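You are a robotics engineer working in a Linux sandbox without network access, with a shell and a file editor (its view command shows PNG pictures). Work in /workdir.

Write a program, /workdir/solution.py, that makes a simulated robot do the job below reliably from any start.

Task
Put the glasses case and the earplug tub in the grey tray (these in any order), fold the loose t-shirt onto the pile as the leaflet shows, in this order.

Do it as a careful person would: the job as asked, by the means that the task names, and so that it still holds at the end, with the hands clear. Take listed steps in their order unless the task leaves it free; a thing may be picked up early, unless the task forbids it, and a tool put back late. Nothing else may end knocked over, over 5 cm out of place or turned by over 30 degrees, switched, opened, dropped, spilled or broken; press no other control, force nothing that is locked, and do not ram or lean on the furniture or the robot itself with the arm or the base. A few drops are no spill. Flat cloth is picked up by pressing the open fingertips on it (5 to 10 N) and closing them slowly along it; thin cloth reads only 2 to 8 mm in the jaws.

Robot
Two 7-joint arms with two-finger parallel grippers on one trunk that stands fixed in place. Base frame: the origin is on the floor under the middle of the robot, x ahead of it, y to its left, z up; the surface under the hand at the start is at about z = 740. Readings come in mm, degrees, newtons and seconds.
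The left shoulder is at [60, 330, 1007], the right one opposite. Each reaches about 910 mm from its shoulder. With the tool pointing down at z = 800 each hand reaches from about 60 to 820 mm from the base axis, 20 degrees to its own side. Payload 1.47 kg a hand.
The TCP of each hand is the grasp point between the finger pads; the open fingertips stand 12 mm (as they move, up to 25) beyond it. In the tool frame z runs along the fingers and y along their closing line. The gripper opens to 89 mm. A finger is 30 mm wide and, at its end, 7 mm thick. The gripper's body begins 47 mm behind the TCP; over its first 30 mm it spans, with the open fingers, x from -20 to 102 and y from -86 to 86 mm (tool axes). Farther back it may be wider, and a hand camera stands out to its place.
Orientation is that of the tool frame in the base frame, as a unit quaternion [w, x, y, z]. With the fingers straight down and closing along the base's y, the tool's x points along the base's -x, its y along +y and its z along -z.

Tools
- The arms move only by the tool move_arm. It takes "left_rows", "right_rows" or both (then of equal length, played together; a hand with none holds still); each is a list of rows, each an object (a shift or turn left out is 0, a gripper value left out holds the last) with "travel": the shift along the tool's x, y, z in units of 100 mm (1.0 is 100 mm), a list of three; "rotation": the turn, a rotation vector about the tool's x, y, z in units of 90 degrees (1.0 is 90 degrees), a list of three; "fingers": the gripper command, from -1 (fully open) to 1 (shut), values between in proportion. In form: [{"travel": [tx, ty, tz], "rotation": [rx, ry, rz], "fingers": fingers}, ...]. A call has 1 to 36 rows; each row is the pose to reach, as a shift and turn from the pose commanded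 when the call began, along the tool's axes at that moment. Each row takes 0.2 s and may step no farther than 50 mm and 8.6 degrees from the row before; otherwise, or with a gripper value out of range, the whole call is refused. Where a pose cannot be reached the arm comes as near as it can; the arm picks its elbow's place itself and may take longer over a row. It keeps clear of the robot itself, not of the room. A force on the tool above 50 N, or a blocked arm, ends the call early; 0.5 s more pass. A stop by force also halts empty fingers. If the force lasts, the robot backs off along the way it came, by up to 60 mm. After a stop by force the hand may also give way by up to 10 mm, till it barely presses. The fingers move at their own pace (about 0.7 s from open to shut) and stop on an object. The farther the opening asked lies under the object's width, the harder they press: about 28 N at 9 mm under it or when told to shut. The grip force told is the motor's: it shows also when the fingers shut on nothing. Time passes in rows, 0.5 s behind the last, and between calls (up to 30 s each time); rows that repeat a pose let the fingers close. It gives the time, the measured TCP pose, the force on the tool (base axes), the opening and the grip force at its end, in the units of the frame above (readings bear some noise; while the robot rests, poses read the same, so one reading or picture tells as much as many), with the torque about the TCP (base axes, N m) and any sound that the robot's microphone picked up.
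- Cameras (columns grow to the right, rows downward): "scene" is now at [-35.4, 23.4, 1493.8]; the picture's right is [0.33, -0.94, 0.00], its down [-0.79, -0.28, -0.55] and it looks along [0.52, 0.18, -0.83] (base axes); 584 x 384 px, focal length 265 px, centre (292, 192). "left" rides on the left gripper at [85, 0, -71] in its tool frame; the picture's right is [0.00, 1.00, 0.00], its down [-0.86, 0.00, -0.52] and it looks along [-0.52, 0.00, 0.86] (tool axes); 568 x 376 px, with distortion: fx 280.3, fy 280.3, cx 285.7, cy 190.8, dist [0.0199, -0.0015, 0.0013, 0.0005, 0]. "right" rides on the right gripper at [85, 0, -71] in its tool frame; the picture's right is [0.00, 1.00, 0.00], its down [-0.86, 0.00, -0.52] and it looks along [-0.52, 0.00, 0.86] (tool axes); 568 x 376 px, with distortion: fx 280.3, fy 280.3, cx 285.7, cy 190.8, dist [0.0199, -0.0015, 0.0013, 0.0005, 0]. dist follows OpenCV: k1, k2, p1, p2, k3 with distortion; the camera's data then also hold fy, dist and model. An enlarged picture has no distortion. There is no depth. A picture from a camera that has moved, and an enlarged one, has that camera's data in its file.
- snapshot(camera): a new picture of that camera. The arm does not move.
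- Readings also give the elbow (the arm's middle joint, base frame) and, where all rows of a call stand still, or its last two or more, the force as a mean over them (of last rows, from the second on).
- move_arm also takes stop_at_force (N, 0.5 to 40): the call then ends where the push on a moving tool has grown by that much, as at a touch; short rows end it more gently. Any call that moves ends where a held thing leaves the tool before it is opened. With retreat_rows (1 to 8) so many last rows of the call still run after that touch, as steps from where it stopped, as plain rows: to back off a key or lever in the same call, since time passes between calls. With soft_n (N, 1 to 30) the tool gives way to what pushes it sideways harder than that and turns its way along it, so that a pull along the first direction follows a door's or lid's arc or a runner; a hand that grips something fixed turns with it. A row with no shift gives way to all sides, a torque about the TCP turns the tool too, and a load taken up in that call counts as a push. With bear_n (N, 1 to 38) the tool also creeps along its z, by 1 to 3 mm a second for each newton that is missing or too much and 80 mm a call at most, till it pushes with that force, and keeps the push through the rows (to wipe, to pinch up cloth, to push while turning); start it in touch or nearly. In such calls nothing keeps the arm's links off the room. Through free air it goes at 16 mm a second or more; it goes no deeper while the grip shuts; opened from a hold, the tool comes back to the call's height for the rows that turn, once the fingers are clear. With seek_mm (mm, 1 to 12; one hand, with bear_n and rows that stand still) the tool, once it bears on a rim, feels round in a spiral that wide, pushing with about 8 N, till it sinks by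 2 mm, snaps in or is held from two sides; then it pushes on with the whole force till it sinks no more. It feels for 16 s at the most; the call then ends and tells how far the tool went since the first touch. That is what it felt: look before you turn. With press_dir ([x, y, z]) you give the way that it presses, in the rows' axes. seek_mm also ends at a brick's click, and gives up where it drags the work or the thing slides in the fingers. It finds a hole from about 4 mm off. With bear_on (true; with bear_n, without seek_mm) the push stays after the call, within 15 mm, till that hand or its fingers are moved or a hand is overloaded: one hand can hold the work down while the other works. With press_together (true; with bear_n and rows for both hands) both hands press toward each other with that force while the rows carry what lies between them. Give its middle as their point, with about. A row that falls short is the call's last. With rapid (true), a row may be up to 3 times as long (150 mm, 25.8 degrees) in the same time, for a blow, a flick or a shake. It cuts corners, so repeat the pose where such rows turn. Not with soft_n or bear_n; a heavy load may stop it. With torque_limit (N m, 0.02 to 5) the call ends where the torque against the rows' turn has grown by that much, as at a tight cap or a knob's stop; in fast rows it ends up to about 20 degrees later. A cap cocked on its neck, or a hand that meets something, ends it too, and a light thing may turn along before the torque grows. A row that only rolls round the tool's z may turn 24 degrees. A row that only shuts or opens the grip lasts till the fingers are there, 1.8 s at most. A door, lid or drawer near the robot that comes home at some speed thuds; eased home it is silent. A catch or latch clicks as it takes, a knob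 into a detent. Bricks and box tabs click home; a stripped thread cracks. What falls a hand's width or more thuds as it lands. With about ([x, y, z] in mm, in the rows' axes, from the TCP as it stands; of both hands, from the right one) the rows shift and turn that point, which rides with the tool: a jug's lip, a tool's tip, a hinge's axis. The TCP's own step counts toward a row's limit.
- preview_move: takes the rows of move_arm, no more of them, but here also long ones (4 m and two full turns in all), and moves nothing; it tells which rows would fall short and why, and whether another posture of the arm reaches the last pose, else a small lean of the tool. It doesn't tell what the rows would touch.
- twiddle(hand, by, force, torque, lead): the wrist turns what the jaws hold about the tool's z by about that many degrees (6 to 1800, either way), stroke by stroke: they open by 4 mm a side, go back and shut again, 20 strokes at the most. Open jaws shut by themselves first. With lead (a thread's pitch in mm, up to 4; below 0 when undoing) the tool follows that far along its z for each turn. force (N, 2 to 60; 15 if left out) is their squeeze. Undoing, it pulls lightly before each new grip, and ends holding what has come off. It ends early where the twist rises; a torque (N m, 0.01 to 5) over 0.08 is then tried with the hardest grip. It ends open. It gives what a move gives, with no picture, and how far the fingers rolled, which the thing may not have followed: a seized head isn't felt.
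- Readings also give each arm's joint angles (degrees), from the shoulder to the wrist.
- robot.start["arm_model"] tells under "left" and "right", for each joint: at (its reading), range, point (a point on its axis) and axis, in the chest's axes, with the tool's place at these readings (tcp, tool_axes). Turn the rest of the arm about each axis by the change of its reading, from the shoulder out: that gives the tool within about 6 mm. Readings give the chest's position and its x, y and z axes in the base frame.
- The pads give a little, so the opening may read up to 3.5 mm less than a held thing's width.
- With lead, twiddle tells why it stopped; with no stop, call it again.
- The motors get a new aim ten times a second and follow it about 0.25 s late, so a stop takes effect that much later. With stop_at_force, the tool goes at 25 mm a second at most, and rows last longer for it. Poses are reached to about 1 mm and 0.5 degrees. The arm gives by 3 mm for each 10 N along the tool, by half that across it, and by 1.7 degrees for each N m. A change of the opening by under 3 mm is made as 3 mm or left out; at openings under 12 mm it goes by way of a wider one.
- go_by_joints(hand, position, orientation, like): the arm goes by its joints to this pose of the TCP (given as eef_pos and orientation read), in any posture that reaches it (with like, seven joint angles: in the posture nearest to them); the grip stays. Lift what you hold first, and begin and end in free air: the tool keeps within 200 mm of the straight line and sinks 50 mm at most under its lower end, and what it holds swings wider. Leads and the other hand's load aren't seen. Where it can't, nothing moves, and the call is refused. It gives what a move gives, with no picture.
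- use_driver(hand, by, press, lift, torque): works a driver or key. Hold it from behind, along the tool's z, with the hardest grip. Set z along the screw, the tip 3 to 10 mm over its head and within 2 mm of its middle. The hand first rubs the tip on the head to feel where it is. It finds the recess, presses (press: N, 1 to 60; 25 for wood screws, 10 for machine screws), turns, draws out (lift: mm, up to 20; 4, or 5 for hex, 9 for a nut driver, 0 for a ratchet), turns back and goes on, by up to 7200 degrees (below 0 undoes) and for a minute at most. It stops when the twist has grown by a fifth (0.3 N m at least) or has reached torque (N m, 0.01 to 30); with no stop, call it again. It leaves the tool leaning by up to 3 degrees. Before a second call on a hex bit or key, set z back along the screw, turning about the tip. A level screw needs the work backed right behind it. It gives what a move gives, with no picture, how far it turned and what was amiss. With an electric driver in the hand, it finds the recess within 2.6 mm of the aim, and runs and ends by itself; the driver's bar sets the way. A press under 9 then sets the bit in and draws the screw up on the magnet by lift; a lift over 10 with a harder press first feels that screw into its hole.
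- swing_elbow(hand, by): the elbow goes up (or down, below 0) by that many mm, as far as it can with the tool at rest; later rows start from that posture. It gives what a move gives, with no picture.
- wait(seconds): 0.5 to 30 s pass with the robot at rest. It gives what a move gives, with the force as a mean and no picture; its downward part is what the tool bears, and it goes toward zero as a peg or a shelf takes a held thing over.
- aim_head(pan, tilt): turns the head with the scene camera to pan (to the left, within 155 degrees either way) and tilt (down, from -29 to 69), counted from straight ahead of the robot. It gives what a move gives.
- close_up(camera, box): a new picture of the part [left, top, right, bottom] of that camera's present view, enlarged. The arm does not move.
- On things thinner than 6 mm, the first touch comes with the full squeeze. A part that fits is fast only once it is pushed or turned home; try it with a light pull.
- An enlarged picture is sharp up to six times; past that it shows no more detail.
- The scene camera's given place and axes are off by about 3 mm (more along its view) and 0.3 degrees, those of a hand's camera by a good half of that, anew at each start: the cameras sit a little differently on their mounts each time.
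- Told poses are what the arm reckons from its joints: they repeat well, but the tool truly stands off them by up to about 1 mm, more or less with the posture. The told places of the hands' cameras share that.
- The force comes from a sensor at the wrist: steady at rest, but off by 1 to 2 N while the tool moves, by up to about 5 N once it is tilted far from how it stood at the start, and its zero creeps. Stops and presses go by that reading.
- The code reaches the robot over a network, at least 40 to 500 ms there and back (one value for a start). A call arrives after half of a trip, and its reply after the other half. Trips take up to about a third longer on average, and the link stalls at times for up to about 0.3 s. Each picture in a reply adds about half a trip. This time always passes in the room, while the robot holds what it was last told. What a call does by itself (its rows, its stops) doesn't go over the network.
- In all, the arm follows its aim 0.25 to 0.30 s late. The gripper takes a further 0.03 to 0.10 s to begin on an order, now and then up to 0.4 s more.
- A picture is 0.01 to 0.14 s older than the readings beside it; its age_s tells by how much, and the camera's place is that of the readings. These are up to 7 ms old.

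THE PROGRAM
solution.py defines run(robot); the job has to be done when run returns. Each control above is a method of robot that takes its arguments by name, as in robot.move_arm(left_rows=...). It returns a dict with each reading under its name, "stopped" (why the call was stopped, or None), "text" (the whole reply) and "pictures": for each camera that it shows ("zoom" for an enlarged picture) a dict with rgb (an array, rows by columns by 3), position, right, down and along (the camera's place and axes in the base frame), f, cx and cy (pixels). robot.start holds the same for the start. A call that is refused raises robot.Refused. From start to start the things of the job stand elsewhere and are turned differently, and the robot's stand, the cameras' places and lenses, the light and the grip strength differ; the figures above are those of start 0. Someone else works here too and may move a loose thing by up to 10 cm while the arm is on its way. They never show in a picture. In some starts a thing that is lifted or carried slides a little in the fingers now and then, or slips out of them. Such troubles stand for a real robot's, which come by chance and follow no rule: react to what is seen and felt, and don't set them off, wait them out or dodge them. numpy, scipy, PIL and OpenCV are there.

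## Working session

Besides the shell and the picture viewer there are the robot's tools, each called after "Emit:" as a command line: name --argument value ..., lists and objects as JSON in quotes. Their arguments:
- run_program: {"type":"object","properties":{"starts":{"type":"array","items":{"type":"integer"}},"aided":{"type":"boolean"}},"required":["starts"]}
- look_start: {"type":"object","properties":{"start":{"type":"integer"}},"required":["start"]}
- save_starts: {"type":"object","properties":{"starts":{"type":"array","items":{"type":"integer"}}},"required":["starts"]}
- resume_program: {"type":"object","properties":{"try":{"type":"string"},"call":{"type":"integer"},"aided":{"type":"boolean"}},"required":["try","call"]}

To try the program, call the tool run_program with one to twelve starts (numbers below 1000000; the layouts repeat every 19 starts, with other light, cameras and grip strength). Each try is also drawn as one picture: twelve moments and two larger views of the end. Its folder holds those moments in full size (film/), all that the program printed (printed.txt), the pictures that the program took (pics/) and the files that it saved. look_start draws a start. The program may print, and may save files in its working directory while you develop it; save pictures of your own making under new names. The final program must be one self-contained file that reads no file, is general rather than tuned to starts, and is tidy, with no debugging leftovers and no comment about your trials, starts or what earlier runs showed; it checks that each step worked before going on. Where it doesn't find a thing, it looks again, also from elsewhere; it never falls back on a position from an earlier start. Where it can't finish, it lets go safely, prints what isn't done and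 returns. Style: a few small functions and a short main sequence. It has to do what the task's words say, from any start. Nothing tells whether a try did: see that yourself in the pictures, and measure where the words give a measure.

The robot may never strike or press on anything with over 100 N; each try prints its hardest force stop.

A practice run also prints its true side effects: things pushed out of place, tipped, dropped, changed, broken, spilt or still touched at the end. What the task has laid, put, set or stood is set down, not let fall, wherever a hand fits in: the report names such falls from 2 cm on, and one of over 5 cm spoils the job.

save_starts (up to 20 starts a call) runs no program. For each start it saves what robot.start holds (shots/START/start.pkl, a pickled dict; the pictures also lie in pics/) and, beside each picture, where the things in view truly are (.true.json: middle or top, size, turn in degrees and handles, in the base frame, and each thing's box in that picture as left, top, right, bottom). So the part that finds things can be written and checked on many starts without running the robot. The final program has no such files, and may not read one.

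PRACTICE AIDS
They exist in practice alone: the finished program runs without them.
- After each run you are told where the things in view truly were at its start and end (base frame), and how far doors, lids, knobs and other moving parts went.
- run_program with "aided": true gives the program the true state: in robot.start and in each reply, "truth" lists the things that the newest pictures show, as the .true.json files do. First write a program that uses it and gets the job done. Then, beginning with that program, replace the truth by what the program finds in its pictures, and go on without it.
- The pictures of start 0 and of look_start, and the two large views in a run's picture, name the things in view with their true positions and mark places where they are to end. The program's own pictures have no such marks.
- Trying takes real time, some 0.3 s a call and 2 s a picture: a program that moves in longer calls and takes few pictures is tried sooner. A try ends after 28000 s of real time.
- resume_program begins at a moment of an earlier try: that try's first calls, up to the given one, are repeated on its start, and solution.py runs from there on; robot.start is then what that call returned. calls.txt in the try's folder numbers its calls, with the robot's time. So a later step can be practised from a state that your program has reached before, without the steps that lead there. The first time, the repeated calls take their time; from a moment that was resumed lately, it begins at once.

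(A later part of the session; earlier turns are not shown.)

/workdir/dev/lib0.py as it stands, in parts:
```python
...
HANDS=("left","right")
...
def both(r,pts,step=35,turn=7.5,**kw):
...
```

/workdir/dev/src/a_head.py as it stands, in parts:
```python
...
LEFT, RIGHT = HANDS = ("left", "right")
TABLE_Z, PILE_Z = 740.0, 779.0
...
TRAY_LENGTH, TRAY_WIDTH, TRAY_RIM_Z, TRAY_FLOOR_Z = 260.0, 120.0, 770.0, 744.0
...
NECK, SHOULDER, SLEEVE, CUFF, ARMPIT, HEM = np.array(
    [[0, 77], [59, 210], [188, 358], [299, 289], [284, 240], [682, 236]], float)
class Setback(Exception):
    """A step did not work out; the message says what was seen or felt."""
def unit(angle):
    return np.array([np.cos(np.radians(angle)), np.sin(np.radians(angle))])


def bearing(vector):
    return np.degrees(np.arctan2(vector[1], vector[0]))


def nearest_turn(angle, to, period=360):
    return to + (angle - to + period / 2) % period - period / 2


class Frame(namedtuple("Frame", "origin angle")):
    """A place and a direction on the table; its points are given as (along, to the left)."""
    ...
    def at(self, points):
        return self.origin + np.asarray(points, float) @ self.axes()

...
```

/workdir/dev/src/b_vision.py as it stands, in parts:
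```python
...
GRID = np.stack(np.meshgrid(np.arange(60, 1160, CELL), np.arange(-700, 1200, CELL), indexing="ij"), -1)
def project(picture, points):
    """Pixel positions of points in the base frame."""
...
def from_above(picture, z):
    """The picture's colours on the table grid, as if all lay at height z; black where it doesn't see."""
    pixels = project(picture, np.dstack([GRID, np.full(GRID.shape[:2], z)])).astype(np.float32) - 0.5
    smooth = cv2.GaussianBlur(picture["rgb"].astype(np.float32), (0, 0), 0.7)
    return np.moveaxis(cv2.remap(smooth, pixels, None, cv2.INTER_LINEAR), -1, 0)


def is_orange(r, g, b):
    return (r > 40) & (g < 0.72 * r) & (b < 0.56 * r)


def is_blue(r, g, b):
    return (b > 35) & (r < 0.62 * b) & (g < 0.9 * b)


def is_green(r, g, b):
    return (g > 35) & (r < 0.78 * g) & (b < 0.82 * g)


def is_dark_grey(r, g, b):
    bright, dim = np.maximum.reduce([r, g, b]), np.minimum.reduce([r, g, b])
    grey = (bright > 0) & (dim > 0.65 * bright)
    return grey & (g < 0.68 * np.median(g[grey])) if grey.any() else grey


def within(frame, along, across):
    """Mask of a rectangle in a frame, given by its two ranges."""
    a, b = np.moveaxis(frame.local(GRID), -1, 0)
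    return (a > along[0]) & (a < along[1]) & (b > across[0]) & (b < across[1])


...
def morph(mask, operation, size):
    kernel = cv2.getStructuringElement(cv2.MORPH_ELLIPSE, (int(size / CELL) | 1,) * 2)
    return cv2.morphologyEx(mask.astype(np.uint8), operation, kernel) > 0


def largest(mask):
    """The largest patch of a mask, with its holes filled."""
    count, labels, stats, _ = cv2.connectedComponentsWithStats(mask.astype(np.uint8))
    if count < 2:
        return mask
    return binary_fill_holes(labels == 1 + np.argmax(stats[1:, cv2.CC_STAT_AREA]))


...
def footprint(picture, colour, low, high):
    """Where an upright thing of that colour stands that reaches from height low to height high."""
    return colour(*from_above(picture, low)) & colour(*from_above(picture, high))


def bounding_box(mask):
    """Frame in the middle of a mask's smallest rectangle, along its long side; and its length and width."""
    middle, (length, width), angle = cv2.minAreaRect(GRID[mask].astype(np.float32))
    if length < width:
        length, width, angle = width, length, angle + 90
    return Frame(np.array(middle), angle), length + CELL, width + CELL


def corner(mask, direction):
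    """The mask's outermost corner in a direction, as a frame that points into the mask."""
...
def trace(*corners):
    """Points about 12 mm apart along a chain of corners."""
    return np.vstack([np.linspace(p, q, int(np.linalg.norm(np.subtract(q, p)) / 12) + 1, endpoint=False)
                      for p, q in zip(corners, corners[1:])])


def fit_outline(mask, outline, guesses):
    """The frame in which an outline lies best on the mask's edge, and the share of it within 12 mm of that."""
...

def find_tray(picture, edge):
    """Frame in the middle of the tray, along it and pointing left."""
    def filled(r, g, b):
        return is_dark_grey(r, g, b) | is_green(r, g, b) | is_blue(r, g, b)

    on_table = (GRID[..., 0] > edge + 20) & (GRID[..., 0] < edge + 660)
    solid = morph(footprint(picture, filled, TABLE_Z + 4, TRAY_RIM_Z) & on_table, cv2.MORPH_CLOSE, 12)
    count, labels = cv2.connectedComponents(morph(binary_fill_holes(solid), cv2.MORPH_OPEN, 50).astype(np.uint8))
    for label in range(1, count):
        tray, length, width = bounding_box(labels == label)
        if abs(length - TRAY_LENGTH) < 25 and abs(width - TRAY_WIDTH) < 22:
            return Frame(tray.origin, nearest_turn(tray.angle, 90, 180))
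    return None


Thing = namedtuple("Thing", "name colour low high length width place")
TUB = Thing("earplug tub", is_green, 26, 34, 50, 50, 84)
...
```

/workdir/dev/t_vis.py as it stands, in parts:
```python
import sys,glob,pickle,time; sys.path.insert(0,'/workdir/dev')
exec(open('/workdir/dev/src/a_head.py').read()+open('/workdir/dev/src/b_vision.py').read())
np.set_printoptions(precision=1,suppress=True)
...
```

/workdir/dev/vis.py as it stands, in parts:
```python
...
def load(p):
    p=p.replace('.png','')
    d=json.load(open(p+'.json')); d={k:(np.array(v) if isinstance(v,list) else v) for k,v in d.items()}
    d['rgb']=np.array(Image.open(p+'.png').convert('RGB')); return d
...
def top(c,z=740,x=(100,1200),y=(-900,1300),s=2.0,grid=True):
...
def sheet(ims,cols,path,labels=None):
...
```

View /tmp/a.png

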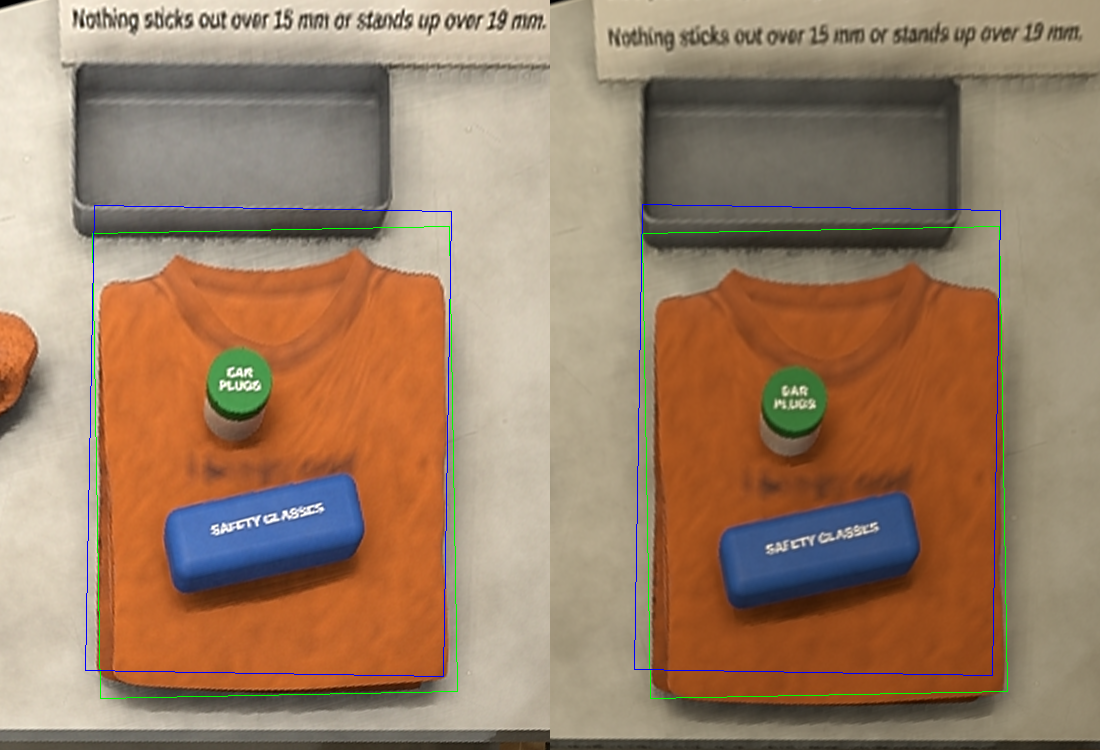

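```bash
cd /workdir; ls runs/013_start0; for r in 003 004 005 006 007 008 009 010 011 012 013; do echo "=== $r"; f=$(ls runs/${r}_start0/*.py 2>/dev/null | head -1); [ -n "$f" ] && sed -n '/^def run/,$p' $f; done | cut -c1-260
```

```text
calls.txt
film
film.png
pics
printed.txt
solution.py
=== 003
def run(robot):
    r=Rig(robot)
    print(robot.start["truth"])
    r.go(left=([370,490,900],down()),right=([300,-400,1100],down())); brief(r.last)
    pinch(r,left=([372,488],down()))
    look(r)
    r.go(left=([372,488,900],down()),step=25); brief(r.last,"lift")
    look(r); look(r,"left")
    r.go(left=([480,400,1200],down()),step=35); brief(r.last,"lift")
    look(r)
    r.go(left=([480,330,1350],down(0,-45)),step=35); brief(r.last,"lift")
    look(r)
    r.go(left=([560,330,1650],down(0,-90)),step=35); brief(r.last,"lift"); print(r.last["text"])
    robot.aim_head(pan=25,tilt=25)
    look(r)
=== 004
def run(robot):
    r=Rig(robot); r.last=robot.wait(seconds=0.5); r.grip["left"]=1; r.grip["right"]=-1
    r.go(left=([520,120,1650],down(-20,-90)),right=([330,-120,1060],down(20,-45)),step=25); brief(r.last)
    r.last=robot.wait(seconds=1.0)
    robot.aim_head(pan=10,tilt=28)
    look(r); look(r,"right")
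    r.go(right=([360,60,1040],down(20,-60)),step=40); brief(r.last); print(r.last["text"])
    look(r); look(r,"right")
=== 005
def run(robot):
    r=resume(robot)
    both(r,[[([520,160,1600],down(-10,-90)),([330,-200,1050],down(0))]],step=45); brief(r.last)
    r.play({"left":via(r,"left",[([520,200,1465],down(0,-80)),([520,560,1150],down(0,-30))])}); brief(r.last)
    robot.aim_head(pan=22,tilt=52)
    a=robot.snapshot(camera="scene"); s=shirt(a)
    tip=np.array(s["own_corners"][1][:2])
    pinch(r,right=(tip+[0,25],down(-90)))
    look(r)
    both(r,[[([560,700,1220],down(0,-45)),([560,50,1000],lean(-90,20,30))],[([600,720,1240],down(0,-60)),([640,40,1240],lean(-90,60,30))]]); brief(r.last)
    robot.aim_head(pan=28,tilt=40)
    look(r)
=== 006
def run(robot):
    r=resume(robot)
    both(r,[[([620,720,1230],down(0,-60)),([640,30,1230],lean(-90,60,30))]],step=45); brief(r.last)
    look(r)
    both(r,[[([700,730,1180],lean(0,60,20)),([720,30,1180],lean(-90,60,30))],[([420,730,900],lean(0,20,20)),([420,30,900],lean(-90,20,30))],[([300,760,800],down(0)),([300,70,800],down(-90))]],step=40); brief(r.last)
    r.play({h:[(*r.pose(h),-0.5)]*3 for h in HANDS}); brief(r.last)
    both(r,[[([300,760,900],down(0)),([300,70,900],down(-90))],[([250,850,1100],down(0)),([350,-250,1050],down(-60))]],step=45); brief(r.last)
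    robot.aim_head(pan=35,tilt=52)
    look(r)
=== 007
def run(robot):
    r=resume(robot)
    p,R=r.pose("left")
    r.play({"left":via(r,"left",[(p,R*Rot.from_euler("z",-90,degrees=True))],turn=22)})
    both(r,[[([620,720,1230],lean(90,60,20)),([640,30,1230],lean(-90,60,30))]],step=45); brief(r.last)
    look(r)
    both(r,[[([700,730,1180],lean(90,60,20)),([720,30,1180],lean(-90,60,30))],[([420,730,900],lean(90,20,20)),([420,30,900],lean(-90,20,30))],[([300,760,800],down(90)),([300,70,800],down(-90))]],step=40); brief(r.last)
    r.play({h:[(*r.pose(h),-0.5)]*3 for h in HANDS}); brief(r.last)
    both(r,[[([300,760,900],down(90)),([300,70,900],down(-90))],[([250,850,1100],down(120)),([350,-250,1050],down(-90))]],step=45); brief(r.last)
    robot.aim_head(pan=35,tilt=52)
    look(r)
=== 008
def run(robot):
    r=resume(robot)
    both(r,[[([690,340,900],down(120)),([330,0,950],down(-200))]],step=48,turn=8.4); brief(r.last)
    pinch2(r,z=752,left=([710,325],down(120)),right=([300,85],down(-240)))
    look(r,"left"); look(r,"right")
    T=lambda t,az=0,yaw=180: lean(yaw,t,az)
    both(r,[[tipped(680,400,1000,T(20,0,140)),tipped(400,90,900,T(10,0,140))],
            [tipped(720,555,1440,T(80,10)),tipped(690,90,1320,T(80,20))]],step=45); brief(r.last)
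    robot.aim_head(pan=28,tilt=35)
    look(r)
    both(r,[[tipped(800,555,1425,T(85,10)),tipped(770,90,1310,T(85,25))],
            [tipped(690,555,1310,T(60,10)),tipped(700,90,1200,T(60,20))],
            [tipped(420,555,1070,T(20)),tipped(420,90,955,T(20))],
            [tipped(215,555,905,T(0)),tipped(235,90,800,T(0))]],step=40); brief(r.last)
    robot.aim_head(pan=32,tilt=52)
    look(r); look(r,"left"); look(r,"right")
=== 009
def run(robot):
    r=resume(robot)
    both(r,[[([690,340,900],down(120)),([330,0,950],down(-200))]],step=48,turn=8.4); brief(r.last)
    pinch2(r,z=752,left=([710,325],down(120)),right=([300,85],down(-240)))
    look(r,"left"); look(r,"right")
    T=lambda t,az=0,yaw=180: lean(yaw,t,az)
    both(r,[[tipped(680,400,1000,T(20,0,140)),tipped(400,90,900,T(10,0,140))],
            [tipped(720,555,1440,T(80,10)),tipped(690,90,1320,T(80,20))]],step=45); brief(r.last)
    robot.aim_head(pan=28,tilt=35)
    look(r)
    both(r,[[tipped(800,555,1425,T(85,10)),tipped(770,90,1310,T(85,25))],
            [tipped(690,555,1310,T(60,10)),tipped(700,90,1200,T(60,20))],
            [tipped(420,555,1070,T(20)),tipped(420,90,955,T(20))],
            [tipped(215,555,905,T(0)),tipped(235,90,800,T(0))]],step=40); brief(r.last)
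    robot.aim_head(pan=32,tilt=52)
    look(r); look(r,"left"); look(r,"right")
=== 010
def run(robot):
    r=resume(robot)
    T=lambda t,az=0,yaw=180: lean(yaw,t,az)
    def span(): 
        s=shirt(robot.snapshot(camera="scene")); c=np.array(s["own_corners"]); n=np.array(s["neck"])
        print("   hemA-neck",np.linalg.norm(c[0]-n).round(),"hemB-neck",np.linalg.norm(c[1]-n).round(),"hemA-slA",np.linalg.norm(c[0]-c[3]).round(),"hem",np.linalg.norm(c[0]-c[1]).round(),"span",np.linalg.norm(c[2]-c[3]).round())
    both(r,[[tipped(680,420,960,T(20,0,140)),tipped(400,75,960,T(10,0,140))],
            [tipped(660,545,1250,T(60,10)),tipped(640,90,1360,T(70,20))]],step=45); brief(r.last)
    robot.aim_head(pan=28,tilt=35)
    span()
    both(r,[[tipped(720,545,1420,T(80,10)),tipped(690,90,1530,T(90,20))]],step=45); brief(r.last)
    span()
    both(r,[[tipped(740,560,1430,T(80,10)),tipped(700,90,1430,T(90,20))]],step=45); brief(r.last)
    span()
    both(r,[[tipped(810,560,1410,T(85,10)),tipped(730,90,1410,T(85,25))],
            [tipped(650,560,1250,T(60,10)),tipped(700,90,1250,T(60,20))],
            [tipped(380,555,1010,T(20)),tipped(470,90,1010,T(20))],
            [tipped(215,555,870,T(0)),tipped(310,90,830,T(0))]],step=40); brief(r.last)
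    robot.aim_head(pan=32,tilt=52)
    span(); look(r,"right")
=== 011
def run(robot):
    r=resume(robot); brief(r.last)
    both(r,[[tipped(680,420,1000,T(20,0,140)),tipped(400,75,960,T(10,0,140))],
            [tipped(720,565,1430,T(80,10)),tipped(690,90,1410,T(80,20))]],step=45); brief(r.last)
    robot.aim_head(pan=28,tilt=35)
    span(r)
    both(r,[[tipped(810,565,1410,T(85,10)),tipped(730,90,1390,T(85,25))],
            [tipped(650,565,1250,T(60,10)),tipped(700,90,1230,T(60,20))],
            [tipped(380,555,1010,T(20)),tipped(470,90,990,T(20))],
            [tipped(215,555,870,T(0)),tipped(310,90,830,T(0))]],step=40); brief(r.last)
    robot.aim_head(pan=32,tilt=52)
    span(r); look(r,"right")
=== 012
def run(robot):
    r=resume(robot); brief(r.last)
    r.play({"left":[(*r.pose("left"),-0.3)]}); brief(r.last)
    r.play({"left":via(r,"left",[([300,760,900],down(90)),([500,700,950],down(160)),([660,560,900],down(231))],step=48,turn=8.4)})
    pinch3(r,z=750,left=([675,552],down(231)))
    look(r,"left"); look(r,"right")
    xf=275
    both(r,[[tipped(620,630,950,T(10,0,245)),tipped(420,95,950,T(10,0,-90))],
            [tipped(690,705,1270,T(60,20,270)),tipped(690,105,1355,T(70,20,-90))]],step=45); brief(r.last)
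    robot.aim_head(pan=28,tilt=40)
    span(r)
    pts=[[tipped(790,705,1255,T(70,25,270)),tipped(760,105,1340,T(80,25,-90))]]
    for h in (430,330,230,130,50):
        x=xf+503-drape(503,h); t=25+45*h/500
        pts.append([tipped(x,705,740+h,T(t,10,270)),tipped(min(x,760)-60*(1-h/503),105,740+h+80*h/503+20,T(t,10,-90))])
    pts.append([tipped(xf,705,765,T(25,0,270)),tipped(xf-70,100,795,T(10,0,-90))])
    both(r,pts,step=40); brief(r.last)
    robot.aim_head(pan=32,tilt=52)
    span(r)
    r.play({"right":via(r,"right",[tipped(xf-20,105,825,T(0,0,-90)),tipped(xf+40,105,815,T(-10,0,-90)),tipped(xf+75,100,770,T(-20,0,-90))],step=30)}); brief(r.last)
    span(r); look(r,"left"); look(r,"right")
    r.play({h:[(*r.pose(h),0.2)] for h in HANDS}); brief(r.last)
    both(r,[[([xf-30,730,880],T(25,0,270)),([xf+100,90,900],down(-90))],[([250,850,1100],down(240)),([350,-250,1050],down(-90))]],step=48); brief(r.last)
    span(r)
=== 013
def run(robot):
    r=resume(robot); cam=look(r)
    zoom(r,cam,(250,620),(50,250))
    both(r,[[([690,570,900],down(180)),([600,60,880],down(-90))]],step=48,turn=8.4)
    look(r,"right")
    pinch3(r,z=748,w=40,steps=4,left=([715,562],down(180)),right=([578,112],down(-90)))
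    look(r,"left"); look(r,"right")
    xf=535; pts=[]
    for a in np.radians([30,60,90,120,150,180]):
        t=35*a/np.pi
        pts.append([tipped(xf+180*np.cos(a),562,742+120*np.sin(a)+22*a/np.pi,T(t,0,180)),tipped(xf+43*np.cos(a)-15*a/np.pi,108,742+50*np.sin(a)+22*a/np.pi,T(t,0,-90))])
    both(r,pts,step=40); brief(r.last)
    look(r,"left"); look(r,"right")
    r.play({h:[(*r.pose(h),0.2)] for h in HANDS}); brief(r.last)
    both(r,[[([300,562,880],T(35,0,180)),([450,100,880],T(20,0,-90))],[([250,850,1100],down(200)),([350,-250,1050],down(-90))]],step=48); brief(r.last)
    span(r); zoom(r,cam,(250,620),(50,780))
```

```bash
cd /workdir; for r in 014 015 017 018 019 020 021 022; do echo "=== $r"; f=$(ls runs/${r}_start0/*.py 2>/dev/null | head -1); [ -n "$f" ] && sed -n '/^def run/,$p' $f; done | cut -c1-240; cat > /tmp/v2.py <<'E'
import sys,glob; sys.path.insert(0,'/workdir/dev')
from vis import *
ims=[]
def last(run,k=-1,cam='scene'):
    return sorted(glob.glob(f'/workdir/runs/{run}_start0/pics/*_{cam}.png'))[k]
L=[('007',0),('007',-1),('012',-1),('013',-1),('019',-1),('022',-1)]
ims=[top(load('/workdir/start0/pics/000_scene.png'),z=742,x=(150,950),y=(-300,900),s=2.2)]+[top(load(last(r,k)),z=742,x=(150,950),y=(-300,900),s=2.2) for r,k in L[1:]]
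sheet(ims,3,'/tmp/a.png',['start']+[l[0] for l in L[1:]])
E
python3 /tmp/v2.py
```

```text
=== 014
def run(robot):
    r=resume(robot); h="right"
    R=down(-78)
    mv(r,h,[([378,-100,930],R)],g=fing(80)); look(r,"right")
    mv(r,h,[([378,-100,808],R)]); brief(r.last)
    r.play({h:[(*r.pose(h),fing(44))]}); brief(r.last,"grip")
    S=lean(-90,5,0)
    mv(r,h,[([378,-100,880],R),([718,-120,860],S)]); brief(r.last); look(r,"right")
    mv(r,h,[([718,-120,785],S)]); mv(r,h,[([718,-120,765],S)],stop_at_force=4); brief(r.last,"down")
    r.play({h:[(*r.pose(h),fing(66))]}); brief(r.last,"open")
    R=down(-180)
    mv(r,h,[([718,-120,880],S),([488,-80,900],R)],g=None); r.grip[h]=fing(80); look(r,"right")
    mv(r,h,[([488,-80,806],R)]); r.play({h:[(*r.pose(h),fing(41))]}); brief(r.last,"grip")
    mv(r,h,[([488,-80,880],R),([718,0,860],S),([718,0,785],S)]);  mv(r,h,[([718,0,760],S)],stop_at_force=4); brief(r.last,"down")
    r.play({h:[(*r.pose(h),fing(64))]}); brief(r.last,"open")
    mv(r,h,[([700,0,880],S)]); look(r)
    both(r,[[([510,80,900],down(180)),([300,80,900],down(-180))]],step=48,turn=8.4)
    look(r,"left"); look(r,"right")
    pinch3(r,z=750,w=50,steps=5,left=([508,92],down(180)),right=([305,90],down(-180)))
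    look(r,"left"); look(r,"right"); look(r)
=== 015
def run(robot):
    r=resume(robot); h="right"; r.grip[h]=fing(41); S=lean(-90,5,0); brief(r.last)
    jgo(r,h,[690,-10,880],S)
    mv(r,h,[([718,0,860],S),([718,0,785],S)]);  mv(r,h,[([718,0,760],S)],stop_at_force=4); brief(r.last,"down")
    r.play({h:[(*r.pose(h),fing(64))]}); brief(r.last,"open")
    mv(r,h,[([700,0,880],S)]); joints(r)
    mv(r,h,[([300,80,900],down(-180))]); joints(r)
    jgo(r,"left",[510,80,900],down(180))
    look(r,"left"); look(r,"right")
    pinch3(r,z=750,w=50,steps=5,left=([508,92],down(180)),right=([305,90],down(-180))); joints(r)
    look(r,"left"); look(r,"right"); look(r)
=== 017
def run(robot):
    r=resume(robot); h="right"; r.grip[h]=fing(41); S=lean(-90,5,0)
    mv(r,h,[([480,-150,930],S)]); 
    r.last=robot.swing_elbow(hand=h,by=300); joints(r)
    r.last=robot.swing_elbow(hand="left",by=300); joints(r)
    try: jgo(r,h,[550,-100,930],S)
    except Exception as e: print(e)
    mv(r,h,[([718,0,860],S),([718,0,785],S)]);  mv(r,h,[([718,0,760],S)],stop_at_force=4); brief(r.last,"down")
    r.play({h:[(*r.pose(h),fing(64))]}); brief(r.last,"open")
    mv(r,h,[([700,0,880],S)]); joints(r)
    mv(r,h,[([300,80,900],down(-180))]); joints(r)
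    jgo(r,"left",[510,80,900],down(180))
    look(r,"left"); look(r,"right")
    pinch3(r,z=750,w=50,steps=5,left=([508,92],down(180)),right=([305,90],down(-180))); joints(r)
    look(r,"left"); look(r,"right"); look(r)
=== 018
def run(robot):
    r=resume(robot); brief(r.last)
    L=lambda y,z,t,az: tipped(510,y,z,T(t,az,180)); Rr=lambda y,z,t,az: tipped(306,y,z,T(t,az,-180))
    both(r,[[L(80,800,0,0),Rr(80,800,0,0)],[L(-230,850,20,-70),Rr(-230,850,10,-90)]],step=35); brief(r.last)
    span(r)
    both(r,[[L(-150,960,10,-70),Rr(-150,960,0,-90)],[L(-20,1030,0,0),Rr(-20,1030,0,0)],[L(120,1020,10,90),Rr(120,1020,10,90)],[L(270,930,20,90),Rr(270,930,20,90)],[L(375,790,25,90),Rr(375,790,25,90)]],step=35); brief(r.last); joints(r)
    span(r); look(r,"left"); look(r,"right")
=== 019
def run(robot):
    r=resume(robot); brief(r.last)
    L=lambda y,z,t,az: tipped(510,y,z,T(t,az,180)); Rr=lambda y,z,t,az: tipped(306,y,z,T(t,az,-180))
    both(r,[[L(385,770,35,90),Rr(385,770,35,90)]],step=35); brief(r.last)
    r.play({h:[(*r.pose(h),fing(30))] for h in HANDS}); brief(r.last)
    both(r,[[L(375,800,30,90),Rr(375,800,30,90)],[L(340,880,20,90),Rr(340,880,20,90)],[([350,650,1050],down(200)),([350,-250,1050],down(-150))]],step=48); brief(r.last)
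    cam=look(r); zoom(r,cam,(220,600),(0,450))
    mv(r,"left",[([330,430,960],T(30,-90,90))]); look(r,"left")
    mv(r,"right",[([300,-50,900],T(30,90,-90))]); look(r,"right")
=== 020
def run(robot):
    r=resume(robot); brief(r.last)
    both(r,[[([515,105,900],down(180)),([285,105,900],down(-180))]],step=48,turn=8.4)
    pinch3(r,z=756,w=50,steps=4,left=([515,108],down(180)),right=([285,108],down(-180)))
    look(r,"left"); look(r,"right")
    def pair(x,y,z,a,t=0):
        d=115*np.array([np.cos(np.radians(a)),np.sin(np.radians(a))])
        return [tipped(x+d[0],y+d[1],z,T(t,0,180+a)),tipped(x-d[0],y-d[1],z,T(t,0,-180+a))]
    both(r,[pair(400,120,850,0),pair(400,200,1020,0),pair(420,220,1170,0),pair(480,50,1180,45,10),pair(600,-114,1180,90,25),pair(660,-114,1170,90,35)],step=40); brief(r.last)
    robot.aim_head(pan=0,tilt=48); look(r)
    pts=[pair(272+350-drape(350,h),-114,780+h,90,35+20*(1-h/350)) for h in (340,280,200,120,60)]+[pair(272,-114,797,90,55)]
    both(r,pts,step=35); brief(r.last); joints(r)
    look(r); look(r,"left"); look(r,"right")
    r.play({h:[(*r.pose(h),fing(30))] for h in HANDS}); brief(r.last)
    both(r,[pair(225,-114,830,90,55),[([300,450,1000],down(200)),([300,-550,1000],down(-150))]],step=48); brief(r.last)
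    cam=look(r); zoom(r,cam,(230,700),(-300,70),790)
=== 021
def run(robot):
    r=resume(robot); brief(r.last)
    def pair(x,y,z,a,t=0):
        d=115*np.array([np.cos(np.radians(a)),np.sin(np.radians(a))])
        return [tipped(x+d[0],y+d[1],z,T(t,0,180+a)),tipped(x-d[0],y-d[1],z,T(t,0,-180+a))]
    both(r,[pair(420,120,1160,10,15),pair(460,20,1170,45,25),pair(560,-114,1180,90,45),pair(660,-114,1170,90,55)],step=40); brief(r.last); joints(r)
    robot.aim_head(pan=0,tilt=48); look(r)
    pts=[pair(272+350-drape(350,h),-114,780+h,90,55) for h in (340,280,200,120,60)]+[pair(272,-114,797,90,55)]
    both(r,pts,step=35); brief(r.last); joints(r)
    look(r); look(r,"left"); look(r,"right")
    r.play({h:[(*r.pose(h),fing(30))] for h in HANDS}); brief(r.last)
    both(r,[pair(235,-114,830,90,55),[([300,150,1000],down(240)),([300,-550,1000],down(-150))],[([300,550,1000],down(200)),([300,-550,1000],down(-150))]],step=48); brief(r.last)
    cam=look(r); zoom(r,cam,(230,700),(-300,70),790)
=== 022
def run(robot):
    r=resume(robot); brief(r.last)
    def pair(x,y,z,a,t=0):
        d=115*np.array([np.cos(np.radians(a)),np.sin(np.radians(a))])
        return [tipped(x+d[0],y+d[1],z,T(t,0,180+a)),tipped(x-d[0],y-d[1],z,T(t,0,-180+a))]
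    pts=[pair(272+350-drape(350,h),-114,780+h,90,15+40*h/350) for h in (340,280,200,120,60)]+[pair(272,-114,795,90,15)]
    both(r,pts,step=35); brief(r.last); joints(r)
    look(r); look(r,"left"); look(r,"right")
    r.play({h:[(*r.pose(h),fing(30))] for h in HANDS}); brief(r.last)
    both(r,[pair(268,-114,860,90,10),[([300,150,1000],down(240)),([300,-550,1000],down(-150))],[([300,550,1000],down(200)),([300,-550,1000],down(-150))]],step=48); brief(r.last)
    cam=look(r); zoom(r,cam,(230,700),(-300,70),790)
```

View /tmp/a.png

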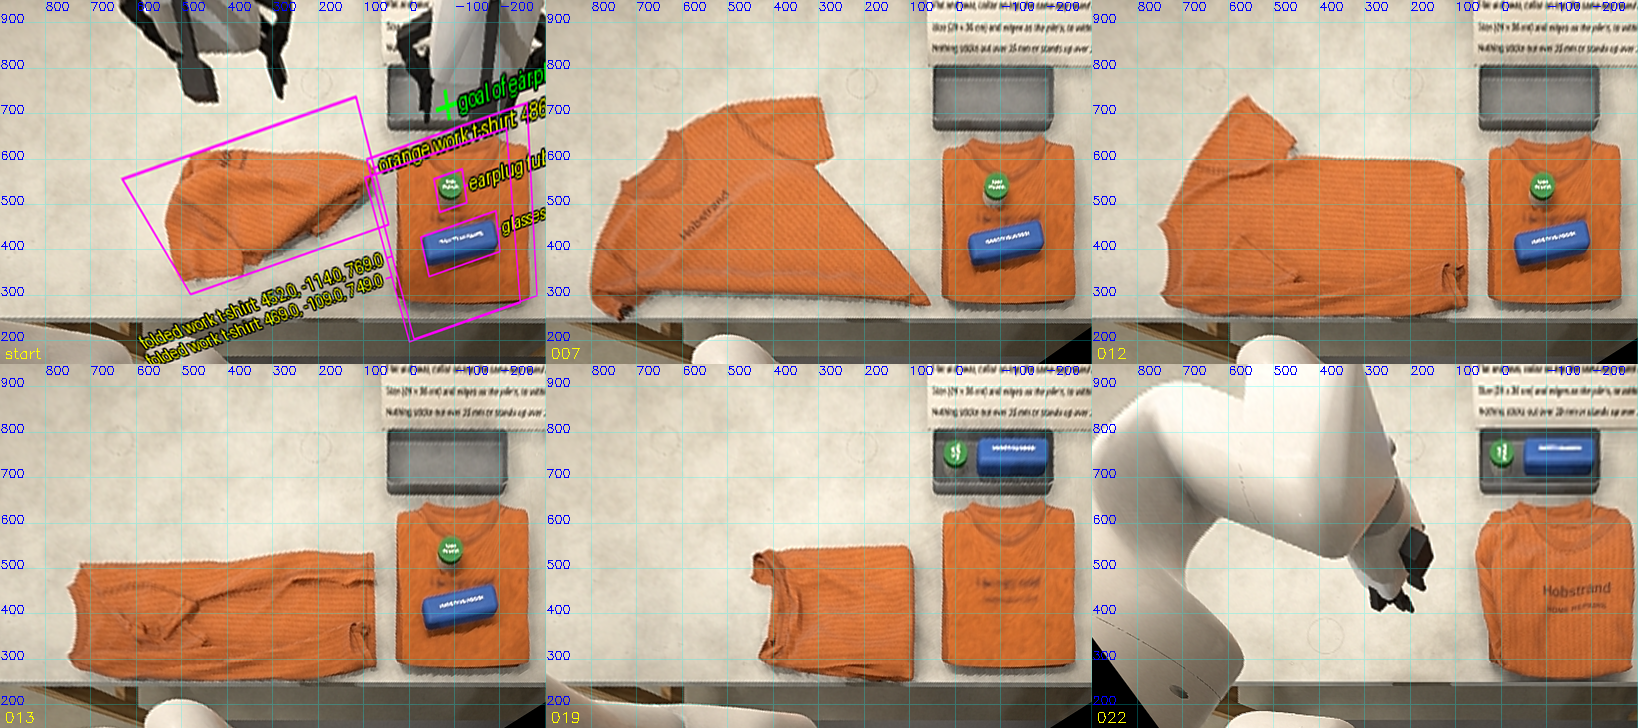

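```bash
cd /workdir; cat > dev/src/c_motion.py <<'E'


# ---------------------------------------------------------------- moving

SHOULDERS = {LEFT: np.array([60.0, 330, 1007]), RIGHT: np.array([60.0, -330, 1007])}
TIP = 24.0  # how far the shut fingertips stand beyond the TCP
WRIST_NEAREST, WRIST_FARTHEST, TIP_FARTHEST = 170.0, 622.0, 875.0
UP = np.array([0, 0, 1.0, 0, 0, 0])


def aim(point, z, heading, lean=(0, 0)):
    """A hand's pose: the fingertips' place, the side that its camera is on, and how the fingers lean from upright."""
    return np.array([*point, z, heading, *lean], float)


def leaned(lean):
    lean = np.atleast_2d(lean)
    return Rotation.from_rotvec(np.c_[lean[:, 1], -lean[:, 0], np.zeros(len(lean))], degrees=True)


def outward(hand, point):
    return bearing(point[:2] - SHOULDERS[hand][:2])


def in_reach(hand, target, direction=None, margin=0):
    """The aim with the least added lean, outward or in the given direction, at which the wrist can be there."""
    out = unit(outward(hand, target))
    extras = np.arange(-40, 110, 0.25)
    leans = target[4:] + extras[:, None] * (out if direction is None else unit(direction))
    wrists = target[:3] + leaned(leans).apply([*(-76 * out), 271])
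    distance = np.linalg.norm(wrists - SHOULDERS[hand], axis=1)
    excess = np.maximum(0, np.maximum(WRIST_NEAREST + margin - distance, distance - WRIST_FARTHEST + margin))
    return np.r_[target[:4], leans[np.argmin(10 * excess + np.abs(extras))]]


def drawn_in(hand, target):
    """The aim, no farther ahead than the hand can stretch."""
    _, y, z = target[:3] - SHOULDERS[hand]
    return np.r_[min(target[0], SHOULDERS[hand][0] + np.sqrt(max(TIP_FARTHEST ** 2 - y * y - z * z, 0))), target[1:]]


def tool_poses(hand, aims):
    """TCP places and orientations for a list of aims."""
    aims = np.array([in_reach(hand, target) for target in aims])
    turns = leaned(aims[:, 4:]) * Rotation.from_euler("xz", np.c_[np.full(len(aims), 180), aims[:, 3]], degrees=True)
    return aims[:, :3] - turns.apply([0, 0, TIP]), turns


def in_rows(starts, ends, step):
    """Aims for the rows of a straight move of one or both hands, each row as long as is allowed."""
    shares = np.linspace(0, 1, 25)
    effort = np.full(len(shares) - 1, 1e-6)
    for hand in ends:
        places, turns = tool_poses(hand, starts[hand] + np.outer(shares, ends[hand] - starts[hand]))
        effort = np.maximum.reduce([effort, np.linalg.norm(np.diff(places, axis=0), axis=1) / step,
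                                    np.degrees((turns[:-1].inv() * turns[1:]).magnitude()) / 7.5])
    total = np.r_[0, np.cumsum(effort)]
    rows = np.interp(np.linspace(0, total[-1], int(total[-1]) + 2)[1:], total, shares)
    return [{hand: starts[hand] + share * (ends[hand] - starts[hand]) for hand in ends} for share in rows]


class Arms:
    """Both arms, with the aims and finger openings that they were last given."""

    def __init__(self, robot):
        self.robot, self.reading, self.aims = robot, robot.start, {}
        self.openings = {hand: self.width(hand) for hand in HANDS}

    def width(self, hand):
        return self.reading[hand + "_gripper_width"]

    def pose(self, hand):
        turn = Rotation.from_quat(np.roll(self.reading[hand + "_orientation"], -1))
        return np.array(self.reading[hand + "_eef_pos"], float), turn

    def tip(self, hand):
        place, turn = self.pose(hand)
        return place + turn.apply([0, 0, TIP])

    def set_posture(self, hand, target):
        """Goes to an aim by the joints, with the elbow up."""
        (place,), turns = tool_poses(hand, [target])
        side = 1 if hand == RIGHT else -1
        swing, far = outward(hand, place), np.linalg.norm((place - SHOULDERS[hand])[:2])
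        like = [side * swing, -85 + far / 5, 0, 205 - far / 4, 0, 80, side * (swing - target[3])]
        self.reading = self.robot.go_by_joints(hand=hand, position=place.tolist(), like=[float(a) for a in like],
                                               orientation=np.roll(turns.as_quat()[0], 1).tolist())
        self.aims[hand] = target

    def send(self, steps, **options):
        """One call; steps holds for each hand its rows as (shift, turn, opening)."""
        rows = {hand + "_rows": [{"travel": (np.asarray(shift) / 100).tolist(), "rotation": (np.asarray(turn) / 90).tolist(),
                                  "fingers": float(np.clip(1 - opening / 44.5, -1, 1))}
                                 for shift, turn, opening in steps[hand]] for hand in steps}
        self.reading = self.robot.move_arm(**rows, **options)

    def play(self, rows, **options):
        """Plays rows of aims from where the hands are; returns how many of them were done."""
        steps, places = {}, {}
        for hand in rows[0]:
            place, turn = self.pose(hand)
            places[hand], turns = tool_poses(hand, [row[hand] for row in rows])
            steps[hand] = np.c_[turn.inv().apply(places[hand] - place), (turn.inv() * turns).as_rotvec(degrees=True)]
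        lead = int(max(max(np.linalg.norm(s[0, :3]) / 49, np.linalg.norm(s[0, 3:]) / 8.4) for s in steps.values())) + 1
        self.send({hand: [(row[:3], row[3:], self.openings[hand])
                          for row in np.r_[np.outer(np.arange(1, lead) / lead, s[0]), s][:36]]
                   for hand, s in steps.items()}, **options)
        miss = np.max([np.linalg.norm(places[hand] - self.pose(hand)[0], axis=1) for hand in places], axis=0)
        done = len(rows) if miss[-1] < 8 else int(np.argmin(miss))
        self.aims.update(rows[max(done - 1, 0)])
        return done

    def move(self, *goals, step=45):
        """Moves through goals, each with an aim for one hand or both."""
        rows, starts = [], dict(self.aims)
        for goal in goals:
            rows += in_rows(starts, goal, step)
            starts.update(goal)
        stalls = 0
        while rows:
            done = self.play(rows[:35])
            rows, stalls = rows[done:], stalls + (done < min(3, len(rows)))
            if stalls > 2 or "force" in (self.reading["stopped"] or ""):
                raise Setback(f"an arm stopped short: {self.reading['stopped'] or 'out of reach'}")

    def feel_down(self, hand, z, force):
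        """Lowers a hand to height z or until it touches; tells whether it touched."""
        target = self.aims[hand] + (z - self.aims[hand][2]) * UP
        self.play(in_rows(self.aims, {hand: target}, 8), stop_at_force=force)
        self.aims[hand] = np.r_[self.tip(hand), target[3:]]
        return self.reading["stopped"] is not None

    def fingers(self, hands, opening, rows=1, **options):
        """Opens or shuts the fingers on the spot, evenly over so many rows."""
        still = np.zeros(3)
        self.send({hand: [(still, still, w) for w in np.linspace(self.openings[hand], opening, rows + 1)[1:]]
                   for hand in hands}, **options)
        self.openings.update(dict.fromkeys(hands, opening))

    def rise(self, hands, z):
        self.move({hand: self.aims[hand] + max(z - self.aims[hand][2], 0) * UP for hand in hands})

    def park(self):
        """Takes both hands out of the scene camera's view of the table."""
        self.rise(HANDS, TABLE_Z + 140)
        self.move({LEFT: aim((280, 700), 1056, 40), RIGHT: aim((290, -450), 1100, -10)})

    def look(self, camera):
        return self.robot.snapshot(camera=camera)["pictures"][camera]

    def zoom(self, scene, frame, along, across):
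        """An enlarged scene picture of a rectangle in a frame."""
        corners = frame.at([(a, b) for a in along for b in across])
        pixels = project(scene, np.c_[corners, np.full(4, TABLE_Z + 20)]).clip(0, scene["rgb"].shape[1::-1])
        box = [int(p) for p in (*pixels.min(0), *pixels.max(0))]
        return self.robot.close_up(camera="scene", box=box)["pictures"]["zoom"]
E
python3 - <<'E'
import re
s=open('/workdir/dev/src/b_vision.py').read()
old=s[s.index("def find_tray"):s.index("Thing = namedtuple")]
new='''def find_tray(picture, edge):
    """Frame in the middle of the tray, along it and pointing left."""
    def outlined(r, g, b):
        dark = is_dark_grey(r, g, b) | is_green(r, g, b) | is_blue(r, g, b)
        return binary_fill_holes(morph(dark & (GRID[..., 0] > edge + 20), cv2.MORPH_CLOSE, 8))

    solid = morph(footprint(picture, outlined, TABLE_Z + 2, TRAY_RIM_Z), cv2.MORPH_OPEN, 50)
    count, labels = cv2.connectedComponents(solid.astype(np.uint8))
    for label in range(1, count):
        tray, length, width = bounding_box(labels == label)
        if abs(length - TRAY_LENGTH) < 25 and abs(width - TRAY_WIDTH) < 22:
            return Frame(tray.origin, nearest_turn(tray.angle, 90, 180))
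    return None


'''
s=s.replace(old,new).replace("g < 0.68 * np.median","g < 0.74 * np.median")
open('/workdir/dev/src/b_vision.py','w').write(s)
E
python3 dev/t_vis.py | sed 's/ g\[.*//' ; python3 - <<'E'
import sys; sys.path.insert(0,'/workdir/dev')
exec(''.join(open('/workdir/dev/src/'+f).read() for f in ('a_head.py','b_vision.py','c_motion.py')))
import lib0,time
p,t=tool_poses('left',[aim((400,300),900,30,(10,5))]); print((t[0].inv()*lib0.lean(210,np.hypot(10,5),bearing((10,5)))).magnitude())
t0=time.time(); r=in_rows({'left':aim((400,300),750,0)},{'left':aim((600,400),1590,0)},45); print(len(r),time.time()-t0); print(np.round([in_reach('left',x['left']) for x in r[::3]]))
E
```

```text
0 |scene pile [13.9  1.4] -1.5 e 252 tray [ 0. -1.] 90 |pile pile [14.5  1.7] -1.4 e 252 tray [-1. -1.] 90
1 |scene pile [8.1 1.1] -1.4 e 198 tray [ 2. -2.] 90 |pile pile [9.5 1.6] -1.4 e 198 tray [ 2. -1.] 90
10 |scene pile [11.6  7.8] -1.3 e 300 tray [-1.  5.] 90 |pile pile [13.1  8.3] -1.3 e 300 tray [-1.  6.] 90
13 |scene pile [13.3  0.8] -1.2 e 302 tray [ 1. -2.] 90 |pile pile [14.2  0.9] -1.2 e 300 tray [ 4. -1.] 90
14 |scene pile [4.8 6.1] -1.2 e 192 tray [-7.  4.] 90 |pile pile [5.2 6.2] -1.1 e 192 tray [-7.4  4. ] 89
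17 |scene pile [ 0.7 -2.8] -1.2 e 188 tray [-14.  -7.] 90 |pile pile [ 1.2 -3. ] -1.1 e 188 tray [-13.  -6.] 90
2 |scene pile [ 9.1 -2.1] -1.2 e 158 tray [-15.  -4.] 90 |pile pile [ 9.8 -2.2] -1.5 e 346 tray [-11.  -4.] 90
3 |scene pile [11.8  8.7] -1.0 e 250 tray NONE |pile pile [13.2  8.8] -1.0 e 250 tray [-2.  6.] 90
4 |scene pile [10.2  1.1] -0.6 e 198 tray [-4. -3.] 90 |pile pile [11.1  0.4] -1.0 e 198 tray [-5. -1.] 90
5 |scene pile [10.7  5.7] -1.7 e 248 tray [-0.  3.] 90 |pile pile [11.5  5.9] -1.7 e 248 tray [-1.  4.] 90
6 |scene pile [12.1  5.2] -2.4 e 300 tray [-9.  6.] 90 |pile pile [12.1  6.2] -2.6 e 300 tray [-8.  6.] 90
8 |scene pile [16.6  3.6] -0.8 e 204 tray [ 6.1 -0.6] 88 |pile pile [17.4  3.4] -1.2 e 204 tray [5.4 1. ] 89
1.976614448940472e-16
22 0.0032820701599121094
[[4.100e+02 3.050e+02 7.920e+02 0.000e+00 0.000e+00 0.000e+00]
 [4.400e+02 3.200e+02 9.190e+02 0.000e+00 0.000e+00 0.000e+00]
 [4.700e+02 3.350e+02 1.046e+03 0.000e+00 0.000e+00 0.000e+00]
 [5.010e+02 3.500e+02 1.172e+03 0.000e+00 0.000e+00 0.000e+00]
 [5.270e+02 3.640e+02 1.285e+03 0.000e+00 1.300e+01 1.000e+00]
 [5.510e+02 3.760e+02 1.385e+03 0.000e+00 3.500e+01 3.000e+00]
 [5.760e+02 3.880e+02 1.489e+03 0.000e+00 5.600e+01 6.000e+00]
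 [6.000e+02 4.000e+02 1.590e+03 0.000e+00 7.800e+01 1.000e+01]]
```

```bash
cd /workdir; cat > /tmp/v3.py <<'E'
import sys,glob; sys.path.insert(0,'/workdir/dev')
from vis import load,top,sheet
exec(''.join(open('/workdir/dev/src/'+f).read() for f in ('a_head.py','b_vision.py','c_motion.py')))
def last(run,k=-1,cam='scene'): return sorted(glob.glob(f'/workdir/runs/{run}_start0/pics/*_{cam}.png'))[k]
ims=[]; pile=Frame(np.array([452.,-114]),0)
for run in ('007','012'):
    c=load(last(run))
    m=largest(morph(is_orange(*from_above(c,744))&(GRID[...,0]>237)&~within(pile,(-215,235),(-200,152)),cv2.MORPH_CLOSE,8))
    out=trace(NECK,SHOULDER,SLEEVE,CUFF,ARMPIT,HEM)
    f,match=fit_outline(m,out,[Frame(corner(m,a+35).origin-Frame(0,a).at(HEM),a) for a in range(-150,-80,15)])
    print(f,match)
    im=top(c,z=744,x=(200,800),y=(0,860),s=1.1)
    P=np.array([NECK,SHOULDER,SLEEVE,CUFF,ARMPIT,HEM]); P=np.r_[P,(P*[1,-1])[::-1]]
    q=f.at(P); cv2.polylines(im,[np.int32(np.c_[(860-q[:,1])/1.1,(800-q[:,0])/1.1])],True,(0,0,255),1); ims.append(im)
sheet(ims,2,'/tmp/a.png')
E
python3 /tmp/v3.py; grep -h "shirt\|hemA" runs/012_start0/printed.txt | tail -2
```

```text
Frame(origin=array([619.14068041, 684.29696342]), angle=np.float64(-136.3051858733402)) 0.9375
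Frame(origin=array([369.09909128, 752.73758419]), angle=np.float64(-91.09031578300277)) 0.9125
   shirt {'top_z': 780.0, 'own_corners': [[550.0, 89.0, 742.0], [346.0, 86.0, 755.0], [416.0, 577.0, 752.0], [719.0, 580.0, 742.0]], 'lies_open': 0.69, 'neck': [378.0, 734.0, 742.0]}
   hemA-neck 668.0 hemB-neck 649.0 hemA-slA 519.0 hem 204.0 span 303.0
```

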